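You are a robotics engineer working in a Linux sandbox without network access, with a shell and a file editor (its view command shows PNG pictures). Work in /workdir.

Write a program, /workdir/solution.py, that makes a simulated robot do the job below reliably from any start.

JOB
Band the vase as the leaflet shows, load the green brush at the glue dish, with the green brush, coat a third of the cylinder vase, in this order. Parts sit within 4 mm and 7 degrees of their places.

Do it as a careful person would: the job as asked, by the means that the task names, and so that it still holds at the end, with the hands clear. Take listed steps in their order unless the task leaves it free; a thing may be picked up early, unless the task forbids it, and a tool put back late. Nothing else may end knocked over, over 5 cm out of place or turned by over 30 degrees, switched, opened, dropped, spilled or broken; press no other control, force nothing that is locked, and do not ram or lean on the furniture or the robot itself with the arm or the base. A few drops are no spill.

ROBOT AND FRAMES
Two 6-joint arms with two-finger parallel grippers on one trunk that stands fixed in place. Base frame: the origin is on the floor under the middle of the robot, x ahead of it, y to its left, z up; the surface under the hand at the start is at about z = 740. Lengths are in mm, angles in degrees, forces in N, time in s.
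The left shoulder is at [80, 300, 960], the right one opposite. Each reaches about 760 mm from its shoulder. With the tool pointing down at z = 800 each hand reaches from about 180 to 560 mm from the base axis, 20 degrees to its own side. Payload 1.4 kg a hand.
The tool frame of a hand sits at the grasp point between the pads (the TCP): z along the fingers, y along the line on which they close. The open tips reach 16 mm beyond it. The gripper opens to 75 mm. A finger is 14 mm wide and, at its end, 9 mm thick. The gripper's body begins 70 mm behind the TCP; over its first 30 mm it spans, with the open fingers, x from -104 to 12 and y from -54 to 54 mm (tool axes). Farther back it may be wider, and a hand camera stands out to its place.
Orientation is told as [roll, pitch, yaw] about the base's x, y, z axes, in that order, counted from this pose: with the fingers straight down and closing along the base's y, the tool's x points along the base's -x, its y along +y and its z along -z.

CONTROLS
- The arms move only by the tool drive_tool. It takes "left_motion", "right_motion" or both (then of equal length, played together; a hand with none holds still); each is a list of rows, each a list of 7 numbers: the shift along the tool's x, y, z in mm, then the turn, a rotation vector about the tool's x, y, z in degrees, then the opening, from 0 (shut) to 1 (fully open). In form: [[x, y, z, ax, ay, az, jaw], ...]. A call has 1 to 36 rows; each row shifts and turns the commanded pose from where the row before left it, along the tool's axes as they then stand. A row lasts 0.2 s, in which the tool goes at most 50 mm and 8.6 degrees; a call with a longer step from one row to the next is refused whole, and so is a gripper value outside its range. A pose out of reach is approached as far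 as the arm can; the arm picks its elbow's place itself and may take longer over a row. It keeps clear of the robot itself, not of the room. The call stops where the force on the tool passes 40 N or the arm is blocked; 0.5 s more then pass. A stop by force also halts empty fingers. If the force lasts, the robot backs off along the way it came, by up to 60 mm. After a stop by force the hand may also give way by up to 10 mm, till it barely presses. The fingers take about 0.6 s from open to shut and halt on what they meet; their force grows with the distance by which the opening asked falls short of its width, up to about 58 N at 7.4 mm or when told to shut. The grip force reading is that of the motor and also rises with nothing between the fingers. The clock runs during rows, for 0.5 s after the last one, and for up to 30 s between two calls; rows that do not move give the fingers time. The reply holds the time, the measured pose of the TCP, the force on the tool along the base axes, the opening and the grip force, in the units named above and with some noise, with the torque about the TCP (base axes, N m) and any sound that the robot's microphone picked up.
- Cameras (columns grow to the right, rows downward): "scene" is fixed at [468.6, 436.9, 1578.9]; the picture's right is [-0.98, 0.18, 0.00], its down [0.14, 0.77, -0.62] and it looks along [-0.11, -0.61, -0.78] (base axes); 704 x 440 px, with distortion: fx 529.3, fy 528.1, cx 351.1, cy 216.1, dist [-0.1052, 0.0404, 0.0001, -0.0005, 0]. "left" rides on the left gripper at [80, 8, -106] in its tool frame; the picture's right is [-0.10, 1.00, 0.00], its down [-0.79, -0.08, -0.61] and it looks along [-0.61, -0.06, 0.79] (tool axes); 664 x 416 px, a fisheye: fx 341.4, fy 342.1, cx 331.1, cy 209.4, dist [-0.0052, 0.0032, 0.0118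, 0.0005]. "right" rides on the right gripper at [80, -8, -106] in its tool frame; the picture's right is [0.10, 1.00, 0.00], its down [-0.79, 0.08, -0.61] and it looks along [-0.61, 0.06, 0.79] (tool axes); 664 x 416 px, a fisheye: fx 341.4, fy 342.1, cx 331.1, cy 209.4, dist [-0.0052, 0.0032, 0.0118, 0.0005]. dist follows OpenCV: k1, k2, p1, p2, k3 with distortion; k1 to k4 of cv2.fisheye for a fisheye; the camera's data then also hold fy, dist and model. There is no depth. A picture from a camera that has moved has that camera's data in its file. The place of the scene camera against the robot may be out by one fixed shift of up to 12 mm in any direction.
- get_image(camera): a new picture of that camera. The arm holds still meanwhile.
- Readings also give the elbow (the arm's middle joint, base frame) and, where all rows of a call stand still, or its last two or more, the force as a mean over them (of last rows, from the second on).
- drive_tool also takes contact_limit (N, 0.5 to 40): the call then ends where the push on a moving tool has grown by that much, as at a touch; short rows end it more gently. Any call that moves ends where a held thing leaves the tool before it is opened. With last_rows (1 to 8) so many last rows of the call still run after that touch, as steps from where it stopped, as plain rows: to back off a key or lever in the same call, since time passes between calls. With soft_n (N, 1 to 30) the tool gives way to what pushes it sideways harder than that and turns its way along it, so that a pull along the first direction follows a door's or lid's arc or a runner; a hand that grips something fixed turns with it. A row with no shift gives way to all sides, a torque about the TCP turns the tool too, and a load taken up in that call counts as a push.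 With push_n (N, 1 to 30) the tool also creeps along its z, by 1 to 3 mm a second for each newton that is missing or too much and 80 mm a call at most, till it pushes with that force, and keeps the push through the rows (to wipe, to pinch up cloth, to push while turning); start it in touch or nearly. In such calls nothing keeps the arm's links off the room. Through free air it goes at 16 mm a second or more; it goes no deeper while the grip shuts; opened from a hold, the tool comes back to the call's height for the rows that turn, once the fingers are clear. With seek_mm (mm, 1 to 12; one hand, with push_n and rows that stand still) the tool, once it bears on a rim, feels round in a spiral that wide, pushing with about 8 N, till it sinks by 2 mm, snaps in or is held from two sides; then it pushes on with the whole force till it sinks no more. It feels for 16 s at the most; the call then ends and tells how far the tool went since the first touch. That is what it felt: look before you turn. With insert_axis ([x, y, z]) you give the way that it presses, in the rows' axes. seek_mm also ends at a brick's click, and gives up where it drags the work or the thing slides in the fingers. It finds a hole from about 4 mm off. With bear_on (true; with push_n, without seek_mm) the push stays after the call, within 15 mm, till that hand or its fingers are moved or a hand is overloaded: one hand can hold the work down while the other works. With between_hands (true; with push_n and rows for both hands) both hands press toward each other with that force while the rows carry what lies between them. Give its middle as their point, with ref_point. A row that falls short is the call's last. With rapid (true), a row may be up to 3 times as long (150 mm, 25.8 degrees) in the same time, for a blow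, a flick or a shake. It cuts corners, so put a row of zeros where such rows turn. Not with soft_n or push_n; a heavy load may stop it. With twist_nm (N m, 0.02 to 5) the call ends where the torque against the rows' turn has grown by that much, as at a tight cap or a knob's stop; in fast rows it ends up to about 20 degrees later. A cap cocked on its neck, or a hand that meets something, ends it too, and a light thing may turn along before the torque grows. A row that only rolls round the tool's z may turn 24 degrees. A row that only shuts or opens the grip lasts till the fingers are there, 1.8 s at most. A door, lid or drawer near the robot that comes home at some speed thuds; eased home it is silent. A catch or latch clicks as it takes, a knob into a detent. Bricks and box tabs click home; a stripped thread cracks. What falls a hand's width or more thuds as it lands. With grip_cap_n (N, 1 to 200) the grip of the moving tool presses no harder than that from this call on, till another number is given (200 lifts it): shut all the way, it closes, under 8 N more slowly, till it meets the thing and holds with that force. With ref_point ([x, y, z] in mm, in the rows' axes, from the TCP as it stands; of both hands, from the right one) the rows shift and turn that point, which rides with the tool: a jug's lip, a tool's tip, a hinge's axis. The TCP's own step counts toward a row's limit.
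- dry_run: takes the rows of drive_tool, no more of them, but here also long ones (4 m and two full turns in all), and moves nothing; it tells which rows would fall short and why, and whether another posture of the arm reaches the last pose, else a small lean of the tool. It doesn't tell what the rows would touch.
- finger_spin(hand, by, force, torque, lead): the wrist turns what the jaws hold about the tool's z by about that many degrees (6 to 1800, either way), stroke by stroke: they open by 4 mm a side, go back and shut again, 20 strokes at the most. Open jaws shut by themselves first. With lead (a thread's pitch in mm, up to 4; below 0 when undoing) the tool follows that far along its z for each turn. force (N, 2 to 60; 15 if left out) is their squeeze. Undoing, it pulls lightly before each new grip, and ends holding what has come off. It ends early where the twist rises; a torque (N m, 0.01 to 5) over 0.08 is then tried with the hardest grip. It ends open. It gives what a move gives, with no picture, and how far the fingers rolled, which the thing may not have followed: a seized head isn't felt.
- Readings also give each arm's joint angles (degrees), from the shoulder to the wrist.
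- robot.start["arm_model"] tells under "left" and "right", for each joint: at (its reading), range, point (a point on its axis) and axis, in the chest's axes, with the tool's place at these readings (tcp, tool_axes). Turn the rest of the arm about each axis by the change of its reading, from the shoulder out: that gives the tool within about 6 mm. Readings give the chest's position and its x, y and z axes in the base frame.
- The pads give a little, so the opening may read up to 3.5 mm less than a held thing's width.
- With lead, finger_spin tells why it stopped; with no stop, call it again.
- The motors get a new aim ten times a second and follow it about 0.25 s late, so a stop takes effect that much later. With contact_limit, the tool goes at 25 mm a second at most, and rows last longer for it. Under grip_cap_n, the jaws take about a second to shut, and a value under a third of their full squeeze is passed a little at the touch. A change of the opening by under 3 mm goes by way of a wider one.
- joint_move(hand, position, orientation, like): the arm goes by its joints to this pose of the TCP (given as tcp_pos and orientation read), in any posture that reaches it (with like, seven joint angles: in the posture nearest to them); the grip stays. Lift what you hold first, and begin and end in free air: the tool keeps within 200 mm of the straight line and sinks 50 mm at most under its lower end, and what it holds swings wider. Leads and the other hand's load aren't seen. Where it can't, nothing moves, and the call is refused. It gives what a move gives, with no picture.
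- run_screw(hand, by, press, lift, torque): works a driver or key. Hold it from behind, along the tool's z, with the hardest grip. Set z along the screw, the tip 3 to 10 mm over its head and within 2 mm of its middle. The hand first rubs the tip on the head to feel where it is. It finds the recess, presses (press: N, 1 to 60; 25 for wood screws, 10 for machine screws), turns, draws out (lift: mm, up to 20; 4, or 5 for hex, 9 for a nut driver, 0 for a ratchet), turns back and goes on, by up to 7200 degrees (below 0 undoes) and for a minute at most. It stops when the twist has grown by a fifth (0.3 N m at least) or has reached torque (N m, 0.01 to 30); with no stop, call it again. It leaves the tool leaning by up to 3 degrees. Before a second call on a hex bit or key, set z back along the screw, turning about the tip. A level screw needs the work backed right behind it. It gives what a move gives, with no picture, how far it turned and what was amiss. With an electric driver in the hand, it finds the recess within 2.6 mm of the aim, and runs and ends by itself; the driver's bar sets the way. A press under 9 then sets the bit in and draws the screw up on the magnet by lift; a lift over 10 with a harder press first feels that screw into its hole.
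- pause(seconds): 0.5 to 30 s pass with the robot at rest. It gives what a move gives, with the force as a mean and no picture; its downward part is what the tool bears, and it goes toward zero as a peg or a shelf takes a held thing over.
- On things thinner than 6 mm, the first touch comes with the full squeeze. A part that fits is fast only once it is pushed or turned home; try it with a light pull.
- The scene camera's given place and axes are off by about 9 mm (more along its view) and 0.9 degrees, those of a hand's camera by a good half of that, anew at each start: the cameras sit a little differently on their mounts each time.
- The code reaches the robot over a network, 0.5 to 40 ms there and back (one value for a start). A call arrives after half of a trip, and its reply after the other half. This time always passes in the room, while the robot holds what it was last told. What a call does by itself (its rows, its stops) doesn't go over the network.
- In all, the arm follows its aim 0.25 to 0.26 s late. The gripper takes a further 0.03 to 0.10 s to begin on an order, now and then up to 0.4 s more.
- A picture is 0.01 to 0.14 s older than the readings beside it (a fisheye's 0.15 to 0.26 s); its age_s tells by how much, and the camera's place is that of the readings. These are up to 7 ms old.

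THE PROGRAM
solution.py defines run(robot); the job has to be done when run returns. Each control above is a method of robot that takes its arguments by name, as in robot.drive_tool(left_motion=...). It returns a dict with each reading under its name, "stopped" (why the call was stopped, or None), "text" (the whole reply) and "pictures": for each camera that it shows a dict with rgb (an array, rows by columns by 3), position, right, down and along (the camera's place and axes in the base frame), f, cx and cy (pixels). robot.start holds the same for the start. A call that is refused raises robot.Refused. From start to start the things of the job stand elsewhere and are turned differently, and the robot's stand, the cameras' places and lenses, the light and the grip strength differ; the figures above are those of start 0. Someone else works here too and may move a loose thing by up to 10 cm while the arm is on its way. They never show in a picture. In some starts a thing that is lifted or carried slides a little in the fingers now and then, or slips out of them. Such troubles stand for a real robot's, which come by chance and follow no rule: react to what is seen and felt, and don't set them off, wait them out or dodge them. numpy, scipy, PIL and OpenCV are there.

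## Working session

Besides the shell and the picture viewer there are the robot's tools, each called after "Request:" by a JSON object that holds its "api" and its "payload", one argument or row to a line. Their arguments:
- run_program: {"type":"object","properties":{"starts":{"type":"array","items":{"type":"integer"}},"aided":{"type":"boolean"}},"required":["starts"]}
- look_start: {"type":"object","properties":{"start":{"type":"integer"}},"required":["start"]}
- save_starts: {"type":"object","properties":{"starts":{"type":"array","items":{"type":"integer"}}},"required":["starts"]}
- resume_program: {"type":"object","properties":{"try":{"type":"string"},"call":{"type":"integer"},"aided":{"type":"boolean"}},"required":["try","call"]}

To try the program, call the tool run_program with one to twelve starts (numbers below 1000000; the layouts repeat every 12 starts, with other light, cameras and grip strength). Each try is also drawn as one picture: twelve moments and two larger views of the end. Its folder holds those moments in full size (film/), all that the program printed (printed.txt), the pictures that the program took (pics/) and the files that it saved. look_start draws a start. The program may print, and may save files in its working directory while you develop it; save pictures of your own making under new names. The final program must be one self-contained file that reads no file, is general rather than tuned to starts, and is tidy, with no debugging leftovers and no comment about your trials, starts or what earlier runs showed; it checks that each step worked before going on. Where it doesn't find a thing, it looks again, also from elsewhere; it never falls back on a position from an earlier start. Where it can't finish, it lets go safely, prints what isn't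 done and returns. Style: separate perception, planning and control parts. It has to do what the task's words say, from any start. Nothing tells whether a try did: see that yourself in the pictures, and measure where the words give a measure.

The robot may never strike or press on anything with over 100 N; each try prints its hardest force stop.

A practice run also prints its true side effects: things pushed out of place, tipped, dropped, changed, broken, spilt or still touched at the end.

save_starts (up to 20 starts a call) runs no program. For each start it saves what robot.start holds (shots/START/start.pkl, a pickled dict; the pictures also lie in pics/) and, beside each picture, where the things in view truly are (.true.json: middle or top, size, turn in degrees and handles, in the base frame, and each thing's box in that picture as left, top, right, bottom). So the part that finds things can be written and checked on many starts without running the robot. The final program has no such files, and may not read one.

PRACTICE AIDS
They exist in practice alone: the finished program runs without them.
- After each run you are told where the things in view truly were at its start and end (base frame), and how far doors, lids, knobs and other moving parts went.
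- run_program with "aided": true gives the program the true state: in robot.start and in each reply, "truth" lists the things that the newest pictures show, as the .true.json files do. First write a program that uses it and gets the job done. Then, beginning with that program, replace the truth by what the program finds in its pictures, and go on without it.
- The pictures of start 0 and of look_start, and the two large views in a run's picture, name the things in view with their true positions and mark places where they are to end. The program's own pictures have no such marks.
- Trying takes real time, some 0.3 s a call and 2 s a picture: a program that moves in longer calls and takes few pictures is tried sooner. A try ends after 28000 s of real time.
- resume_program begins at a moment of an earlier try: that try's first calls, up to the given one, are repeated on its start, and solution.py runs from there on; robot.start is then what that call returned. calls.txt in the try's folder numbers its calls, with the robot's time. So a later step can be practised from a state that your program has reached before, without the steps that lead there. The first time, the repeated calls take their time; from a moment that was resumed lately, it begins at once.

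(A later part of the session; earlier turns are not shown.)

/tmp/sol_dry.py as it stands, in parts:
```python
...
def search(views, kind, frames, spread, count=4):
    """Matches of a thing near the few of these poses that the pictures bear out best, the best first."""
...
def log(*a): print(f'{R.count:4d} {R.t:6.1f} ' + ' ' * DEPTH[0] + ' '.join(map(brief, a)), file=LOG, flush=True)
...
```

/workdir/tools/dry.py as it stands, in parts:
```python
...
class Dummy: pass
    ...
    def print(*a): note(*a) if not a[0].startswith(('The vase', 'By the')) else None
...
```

View /tmp/a.png

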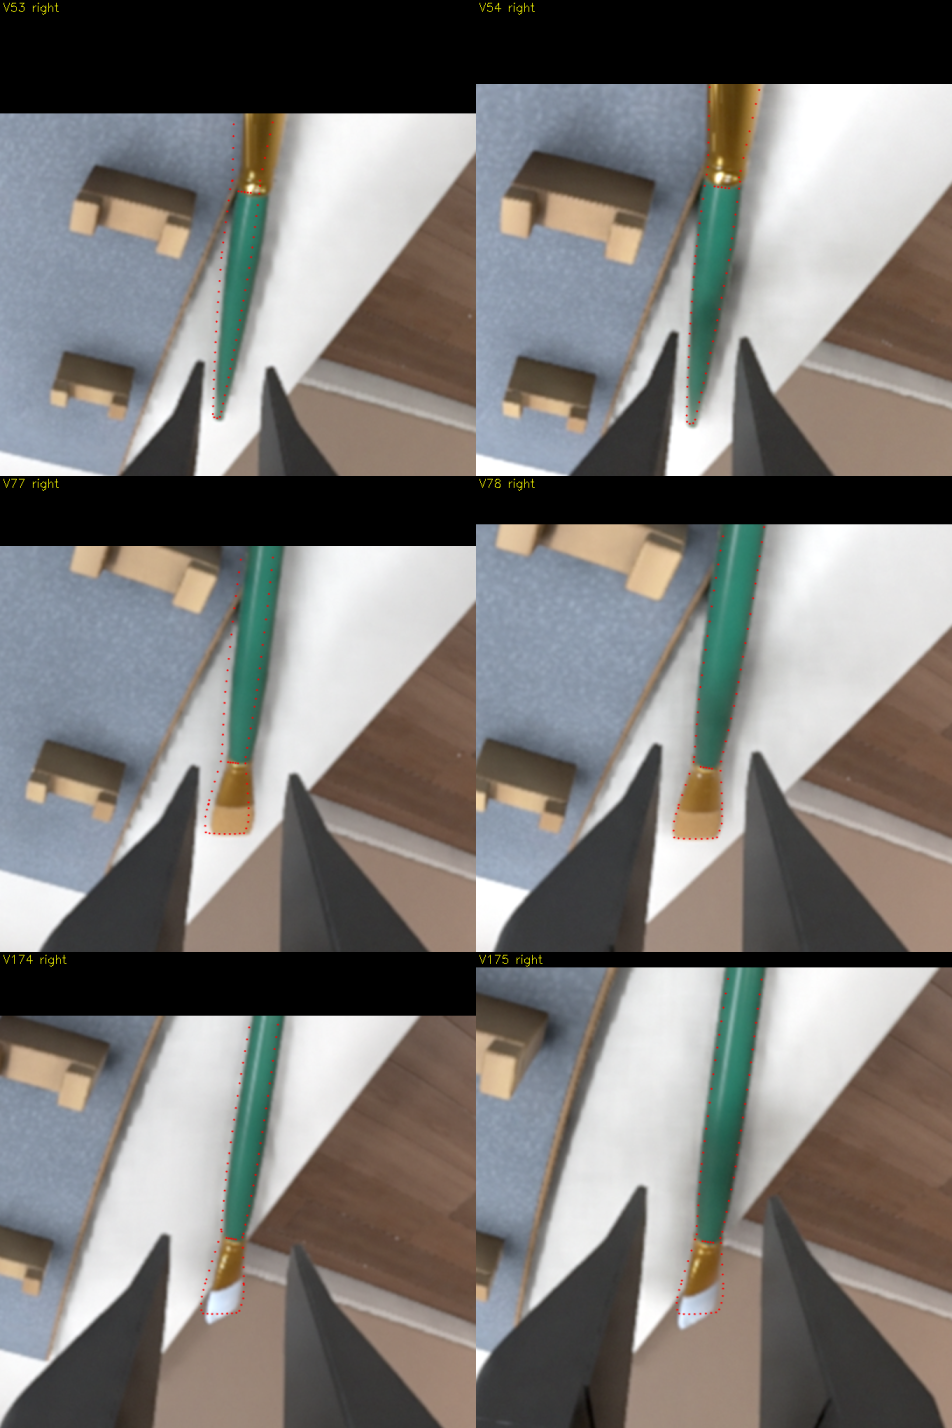

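```bash
cd /workdir; python - <<'E'
import re,glob,numpy as np
for f in sorted(glob.glob('runs/036_*/log.txt')+glob.glob('runs/033_*/log.txt')):
    L=[l for l in open(f) if 'slide' in l or 'grip Arm 0' in l]
    for a,b in zip(L,L[1:]):
        if re.search(r'> 40(\.00| True) =',a) and re.search(r'> 20(\.00| False) =',b):
            e=[np.array(re.search(r'err \[(.*?)\]',x).group(1).split(),float)[:3] for x in (a,b)]
            print(f[5:16],a.split()[0],a.split()[3],e[0].round(1),e[1].round(1),'%.1f -> %.1f'%tuple(np.linalg.norm(e,axis=1)),re.search(r'q \[.*\]',a).group(0))
E
```

```text
033_start60 47 right [-2.4 -1.   0.1] [2.4 0.8 0.2] 2.6 -> 2.6 q [ 17.  10. 153.  18.  95. -44.]
033_start61 20 right [2.2 0.9 1.8] [0.9 0.4 1.4] 3.0 -> 1.7 q [ 22.  61.  59.  30. 102.  43.]
033_start61 164 left [ 0.9 -2.   0.7] [ 0.7 -1.8  0.5] 2.3 -> 2.0 q [-67.  41. 103.   1. 102.  18.]
033_start61 192 right [-1.4  2.  -0.8] [-1.  -0.7 -0.8] 2.5 -> 1.5 q [ 12.  36. 111.  29. 102.  46.]
033_start61 236 right [5.  2.2 2.2] [ 2.5 -1.1 -0.5] 5.9 -> 2.7 q [45. 45. 90. 31. 91. -5.]
033_start61 248 left [-2.6  0.9  0.7] [-0.8 -0.4  1.3] 2.9 -> 1.5 q [ -9.  19. 117.  50. 147.  17.]
033_start61 503 right [ 6.9  2.9 -4.7] [ 7.   3.8 -4.3] 8.8 -> 9.1 q [ 50.  37. 119. -57.  83. -57.]
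033_start62 36 right [1.1 1.2 2.2] [0.8 0.8 2. ] 2.8 -> 2.3 q [38. 63. 50. 20. 94.  2.]
033_start63 20 right [-1.9 -0.1 -0.8] [-1.1 -0.  -0.6] 2.1 -> 1.3 q [21. 42. 85. 18. 91. -1.]
033_start63 98 right [-0.7 -1.6  1.7] [2.1 0.8 1.1] 2.4 -> 2.5 q [ -0.  24. 131.  26. 112.  87.]
033_start64 174 right [ 2.2  3.1 13.1] [ 2.2  2.8 12.9] 13.6 -> 13.4 q [ 21.  25. 134.  39.  97. -19.]
033_start64 223 right [-2.8  1.1  1.8] [ 3.3 -0.6  1.6] 3.5 -> 3.8 q [-12.  21. 146.  21. 103. -51.]
033_start64 277 right [-2.6 -2.9 11.1] [-1.9 -2.8 11.3] 11.8 -> 11.8 q [ 47.  29. 121.  22.  88. -11.]
033_start64 292 right [ -7.7 -10.4  12.7] [ -7.5 -10.   12.8] 18.1 -> 17.9 q [ 42.  24. 129.  10.  83.  -3.]
033_start65 20 right [ 1.  -2.2 -2.6] [ 1.2 -2.2 -2.9] 3.6 -> 3.8 q [48. 54. 70. 22. 89. -3.]
033_start65 59 right [4.9 0.8 5.5] [ 2.7 -0.5  3. ] 7.4 -> 4.1 q [27. 57. 53. 44. 89. -4.]
033_start66 50 right [3.  2.6 4.6] [2.1 2.3 3.4] 6.0 -> 4.7 q [ 33.  21. 137.  -2.  85.  -5.]
033_start66 468 right [0.4 1.1 2.4] [0.7 0.8 2.2] 2.7 -> 2.4 q [ 44.  39. 118. -54.  57. -52.]
033_start67 29 right [-0.1 -1.7 -1.8] [ 1.2 -0.4 -1.4] 2.5 -> 1.9 q [38. 51. 68. 25. 88.  1.]
033_start67 60 right [0.  0.6 3.9] [0.6 1.6 3.3] 3.9 -> 3.7 q [ 41.  21. 136.  -4.  90.   3.]
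033_start67 123 right [-3.9 -3.7  7.9] [-4.3 -3.6  8. ] 9.6 -> 9.7 q [54. 45. 94. 23. 92. 14.]
033_start67 135 left [-0.9 -3.2  1.3] [ 0.8 -1.1  0.6] 3.6 -> 1.5 q [ -3.  24.  88.  52. 138.  39.]
033_start67 233 right [1.3 0.  3.9] [ 1.4 -0.1  0.4] 4.1 -> 1.5 q [ 46.  38. 121. -57.  58. -53.]
033_start68 63 right [-2.2 -0.6  3.3] [-1.2  0.4  2.8] 4.0 -> 3.1 q [ 28.  19. 142.  -0.  86.  -8.]
033_start68 527 right [-0.8  1.5 -1.7] [ 4.8 -4.4 -1. ] 2.4 -> 6.5 q [36. 49. 85.  1. 59. 93.]
033_start69 20 right [ 1.4 -0.5 -1.9] [ 1.8 -0.5 -1.2] 2.4 -> 2.2 q [31. 56. 58. 28. 89.  1.]
033_start69 61 right [0.7 0.9 2.2] [0.8 1.1 2. ] 2.5 -> 2.4 q [ 26.  29. 123.   1.  83. -13.]
033_start69 155 left [-1.5  1.   4. ] [-0.8  0.2  0.6] 4.4 -> 1.1 q [-23.   5.  97.  52.  97.   7.]
033_start70 20 left [-1.  -2.1 -1.6] [ 0.8 -2.4 -0.3] 2.9 -> 2.5 q [-11.  54.  67.  41.  95.  -5.]
033_start70 38 left [-2.1 -0.2 -2.2] [ 1.2 -1.4  3.2] 3.1 -> 3.6 q [-16.  61.  57.  19.  93.   1.]
033_start70 67 right [1.9 2.  3.7] [1.6 2.2 3.2] 4.6 -> 4.2 q [ 45.  23. 132.  -6.  90.  -6.]
033_start70 137 right [-0.9 -2.   2.4] [-0.6 -2.2  2.5] 3.2 -> 3.4 q [  50.   56.   70.   48.   87. -106.]
036_start72 29 right [-0.7 -0.3 -3.4] [1.3 0.3 0.1] 3.5 -> 1.4 q [24. 49. 70. 37. 90.  2.]
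036_start73 20 right [1.7 0.1 1.6] [1.9 0.5 2.7] 2.4 -> 3.4 q [ 22.  60.  60.  28. 100.  43.]
036_start73 78 right [-1.1  0.  -1.9] [0.2 0.4 0. ] 2.2 -> 0.4 q [ 12.  36. 110.  30. 102.  47.]
036_start73 133 left [-1.2 -0.8  2.1] [0.4 0.2 1.5] 2.5 -> 1.6 q [ -0.  48.  79.  14. 156.   2.]
036_start74 69 right [ 1.1 -0.8  2.4] [ 1.1 -0.7  2.1] 2.7 -> 2.4 q [  6.  23. 140. -18.  82. -14.]
036_start74 100 right [1.6 0.1 2.3] [ 2.  -0.   2.4] 2.8 -> 3.2 q [ 12.  38. 112.  -6.  90.  -2.]
036_start74 144 left [-2.6  0.8  2.2] [-0.9 -0.3  2.1] 3.5 -> 2.3 q [ 10.  30. 116.  11. 146. -44.]
036_start74 328 right [-1.7  1.2  2.5] [-1.5  1.8  2.7] 3.3 -> 3.6 q [ 62.  53.  87.  -2. 100.   9.]
036_start75 52 left [ 1.2 -0.6  2.2] [ 1.6 -3.2  4.9] 2.6 -> 6.0 q [-63.  52.  82.  14. 104.  20.]
036_start75 113 right [-1.4 -0.3  3.1] [-0.6  0.2  2.9] 3.4 -> 3.0 q [50. 46. 95. 48. 89. -0.]
036_start75 125 left [0.8 1.  2.6] [0.8 0.5 2.4] 2.9 -> 2.6 q [-41.  34.  72.  42.  91. -31.]
036_start76 53 right [ 0.2  3.3 12.9] [-6.1 -2.8  1.3] 13.3 -> 6.8 q [ 29.  24. 137.  37. 100. -30.]
036_start76 102 right [-1.5  1.   1.4] [-1.2  0.5  1.4] 2.3 -> 1.9 q [-12.  22. 146.  21. 103. -51.]
036_start76 141 right [-2.7 -4.3 11.3] [-2.2 -4.8 11.1] 12.4 -> 12.3 q [ 49.  28. 123.  12.  89. -11.]
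036_start76 174 right [-2.1 -0.5 -1. ] [1.2 1.6 0.8] 2.4 -> 2.1 q [ 43.  25. 126.   8.  96.  -2.]
036_start76 333 right [-1.4 -0.1  3.3] [-1.1  0.2  3.2] 3.6 -> 3.3 q [ 22.  21. 135.  21.  94.  45.]
036_start76 345 left [1.3 0.7 2. ] [ 0.1  0.5 -0.2] 2.5 -> 0.6 q [ -7.  55. 116. -66. 143. -61.]
036_start77 20 right [ 2.4 -0.6  0.4] [ 2.5 -0.5  0.1] 2.5 -> 2.6 q [48. 54. 69. 23. 89. -3.]
036_start77 70 right [ 1.5  3.3 14.4] [ 1.6  3.1 14.3] 14.9 -> 14.7 q [ 46.  34. 118.  49.  95. -16.]
036_start77 82 right [ 0.4  1.6 10.3] [ 0.4  1.4 10.3] 10.4 -> 10.4 q [ 48.  26. 128.  37.  94. -24.]
036_start77 94 right [-1.8  4.2 14.4] [-1.9  5.4 14.4] 15.1 -> 15.5 q [ 19.  17. 149.  15.  67.  88.]
036_start77 119 right [-1.6 -2.3  9.6] [-1.6 -2.1  9.5] 10.0 -> 9.9 q [ 30.  13. 148.  19.  81.  98.]
036_start77 131 right [ 0.5  0.5 10.5] [ 0.4  0.4 10.4] 10.5 -> 10.4 q [ 49.  27. 126.  38.  93. -23.]
036_start77 143 right [ 2.1  2.9 13.8] [ 2.1  2.7 13.6] 14.2 -> 14.0 q [ 48.  35. 115.  50.  94. -13.]
036_start77 155 right [-1.8  2.9 11.2] [-1.8  5.4 11.8] 11.7 -> 13.1 q [ 22.  14. 154.   8.  69. 102.]
036_start78 50 right [-0.9 -1.   3.5] [-0.9 -0.9  3.3] 3.7 -> 3.5 q [ 32.  22. 136.   0.  80. -14.]
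036_start78 91 right [1.  0.5 2.9] [-0.5 -0.3  0.1] 3.1 -> 0.6 q [ 12.  25. 130.   2.  92.  13.]
036_start78 126 right [-1.8 -1.4  1.1] [1.  0.3 2.4] 2.5 -> 2.6 q [37. 54. 72. 37. 85. -0.]
036_start78 147 right [-1.6 -1.5  4. ] [-1.5 -2.   4. ] 4.6 -> 4.7 q [ 27.  35. 111.  36.  82. -91.]
036_start78 159 left [-1.8 -1.3  1.2] [ 2.1 -1.9  5.5] 2.6 -> 6.2 q [ -4.  54.  96.  17. 166. -91.]
036_start78 221 right [-3.1 -0.9 -1.1] [-5.6 -1.5 -2.9] 3.4 -> 6.5 q [  12.   19.   86.   66.   53. -101.]
036_start78 243 right [-0.8 -1.9 -0.9] [-0.3 -0.8  1.3] 2.2 -> 1.6 q [36. 55. 71. 39. 85. -3.]
036_start78 255 left [-0.9  1.4  1.9] [0.4 0.6 1.8] 2.5 -> 1.9 q [-25.  38. 104.  -6. 156. -91.]
036_start78 532 right [1.7 2.4 3.8] [1.2 2.8 3.4] 4.8 -> 4.6 q [ 28.  65.  54.  44.  82. -12.]
036_start79 60 left [ 1.4 -1.6  0.6] [ 1.2 -1.   0.1] 2.2 -> 1.6 q [-49.  42. 108. -11.  76. -15.]
036_start79 131 right [-2.2 -1.8  6.3] [-1.9 -1.7  6.2] 6.9 -> 6.7 q [54. 44. 95. 21. 92. 15.]
036_start79 433 right [ 2.3 -0.5  1.6] [-2.1 -2.9 -6.2] 2.8 -> 7.1 q [ 30.  64.  56.  16.  66. -91.]
036_start79 447 right [1.4 0.3 2.6] [0.  0.1 1. ] 3.0 -> 1.0 q [ 35.  69.  47.   6.  59. -57.]
036_start80 20 left [-1.8  0.9 -0.7] [0.6 0.3 1.1] 2.2 -> 1.3 q [-17.  31. 116.  -5.  89.  -9.]
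036_start80 37 right [-0.6 -2.3 -1.5] [ 1.1 -1.   0.8] 2.9 -> 1.7 q [34. 57. 55. 48. 87. -3.]
036_start80 128 right [ 1.2 -0.6  3.8] [ 1.1 -0.6  3.7] 4.0 -> 3.9 q [ 26.  19. 140.   1.  81. -19.]
036_start80 163 right [3.1 0.5 1. ] [-0.9 -0.4 -0.8] 3.3 -> 1.3 q [ -2.  25. 129.  17.  69. -57.]
036_start80 201 right [-1.  -5.5 10.8] [-1.  -5.8 11. ] 12.2 -> 12.5 q [ 45.  48.  86.  34.  86. -17.]
036_start80 217 right [ 2.4 -0.5  5.6] [ 2.3 -0.4  5.5] 6.1 -> 6.0 q [ 46.  63.  59.  56.  89. -16.]
036_start80 229 left [ 0.9  1.8 -0.8] [ 2.1 -0.3  3.2] 2.2 -> 3.9 q [-50.  16. 118.  -8.  93. -75.]
036_start80 312 right [ 0.1 -5.   3.4] [ 0.1 -5.   3.4] 6.0 -> 6.0 q [  42.   55.   75.   58.   71. -103.]
036_start80 500 right [2.9 0.8 3.6] [ 1.4 -0.4  2. ] 4.7 -> 2.5 q [27. 54. 66.  1. 69. 79.]
036_start80 523 right [-2.1 -3.8  6. ] [-2.2 -3.6  6.1] 7.4 -> 7.4 q [ 49.  45.  95.  28.  86. -12.]
036_start80 538 right [2.3 2.  6. ] [2.6 1.5 6. ] 6.8 -> 6.7 q [ 49.  52.  80.  43.  88. -12.]
036_start81 21 right [3.2 0.9 0.8] [ 1.5 -0.2 -2.1] 3.5 -> 2.6 q [31. 56. 59. 26. 89.  1.]
036_start81 49 right [-1.1  1.5  2.1] [-0.2  0.9  1.8] 2.8 -> 2.1 q [ 34.  18. 140.  -5.  78. -23.]
036_start81 126 left [-1.4  1.1 -1.4] [-1.3  1.2 -1.8] 2.2 -> 2.5 q [ -5.  44.  71.  18. 152.  31.]
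036_start81 372 right [1.8 0.3 2.1] [ 0.2 -0.8 -1.5] 2.8 -> 1.7 q [ 35.  59.  64.   3.  70. -96.]
036_start82 20 left [ 1.6 -3.   1.3] [ 1.7 -2.   0.6] 3.7 -> 2.7 q [-12.  53.  67.  41.  95.  -6.]
036_start82 37 left [-2.3 -0.8 -0.8] [ 0.8 -1.4  3.1] 2.6 -> 3.5 q [-16.  60.  59.  17.  92.   0.]
036_start82 76 left [ 1.1 -1.8 -0.5] [-0.7 -1.3 -0.9] 2.1 -> 1.7 q [-25.  50.  66.  40.  92.   2.]
036_start82 111 right [2.9 1.2 4.3] [2.2 1.9 3.6] 5.3 -> 4.7 q [ 45.  22. 133.  -7.  90.  -7.]
036_start82 165 right [1.  1.5 1.3] [1.2 1.7 1.5] 2.2 -> 2.5 q [ 24.  25. 134. -20.  82. -15.]
036_start83 29 right [2.7 2.  3.4] [-0.4  0.3  0.6] 4.8 -> 0.8 q [ 25.  67.  48.  20. 107.  46.]
036_start83 61 left [ 1.8 -0.6  2. ] [ 1.2 -0.7  1.7] 2.8 -> 2.2 q [-54.  32. 122.  -3. 109.  29.]
036_start83 121 right [ 0.9 -2.2  6.2] [ 0.5 -2.3  5.8] 6.6 -> 6.3 q [ 46.  40. 101.  38.  82. -85.]
036_start83 133 left [ 1.1 -0.7  3.2] [ 0.4 -0.5  2.6] 3.5 -> 2.7 q [-28.  38. 125. -45. 122. -37.]
036_start83 203 right [-0.9  1.3  5.3] [-0.8  1.3  5.1] 5.6 -> 5.4 q [ 43.  46.  92.  40.  96. -90.]
036_start83 215 left [0.9 0.7 3. ] [0.8 0.7 2.2] 3.3 -> 2.4 q [-28.  43. 128. -59. 123. -38.]
036_start83 271 right [-1.5 -2.2  5.8] [-1.3 -3.2  5.5] 6.3 -> 6.5 q [ 47.  40. 101.  39.  83. -85.]
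```

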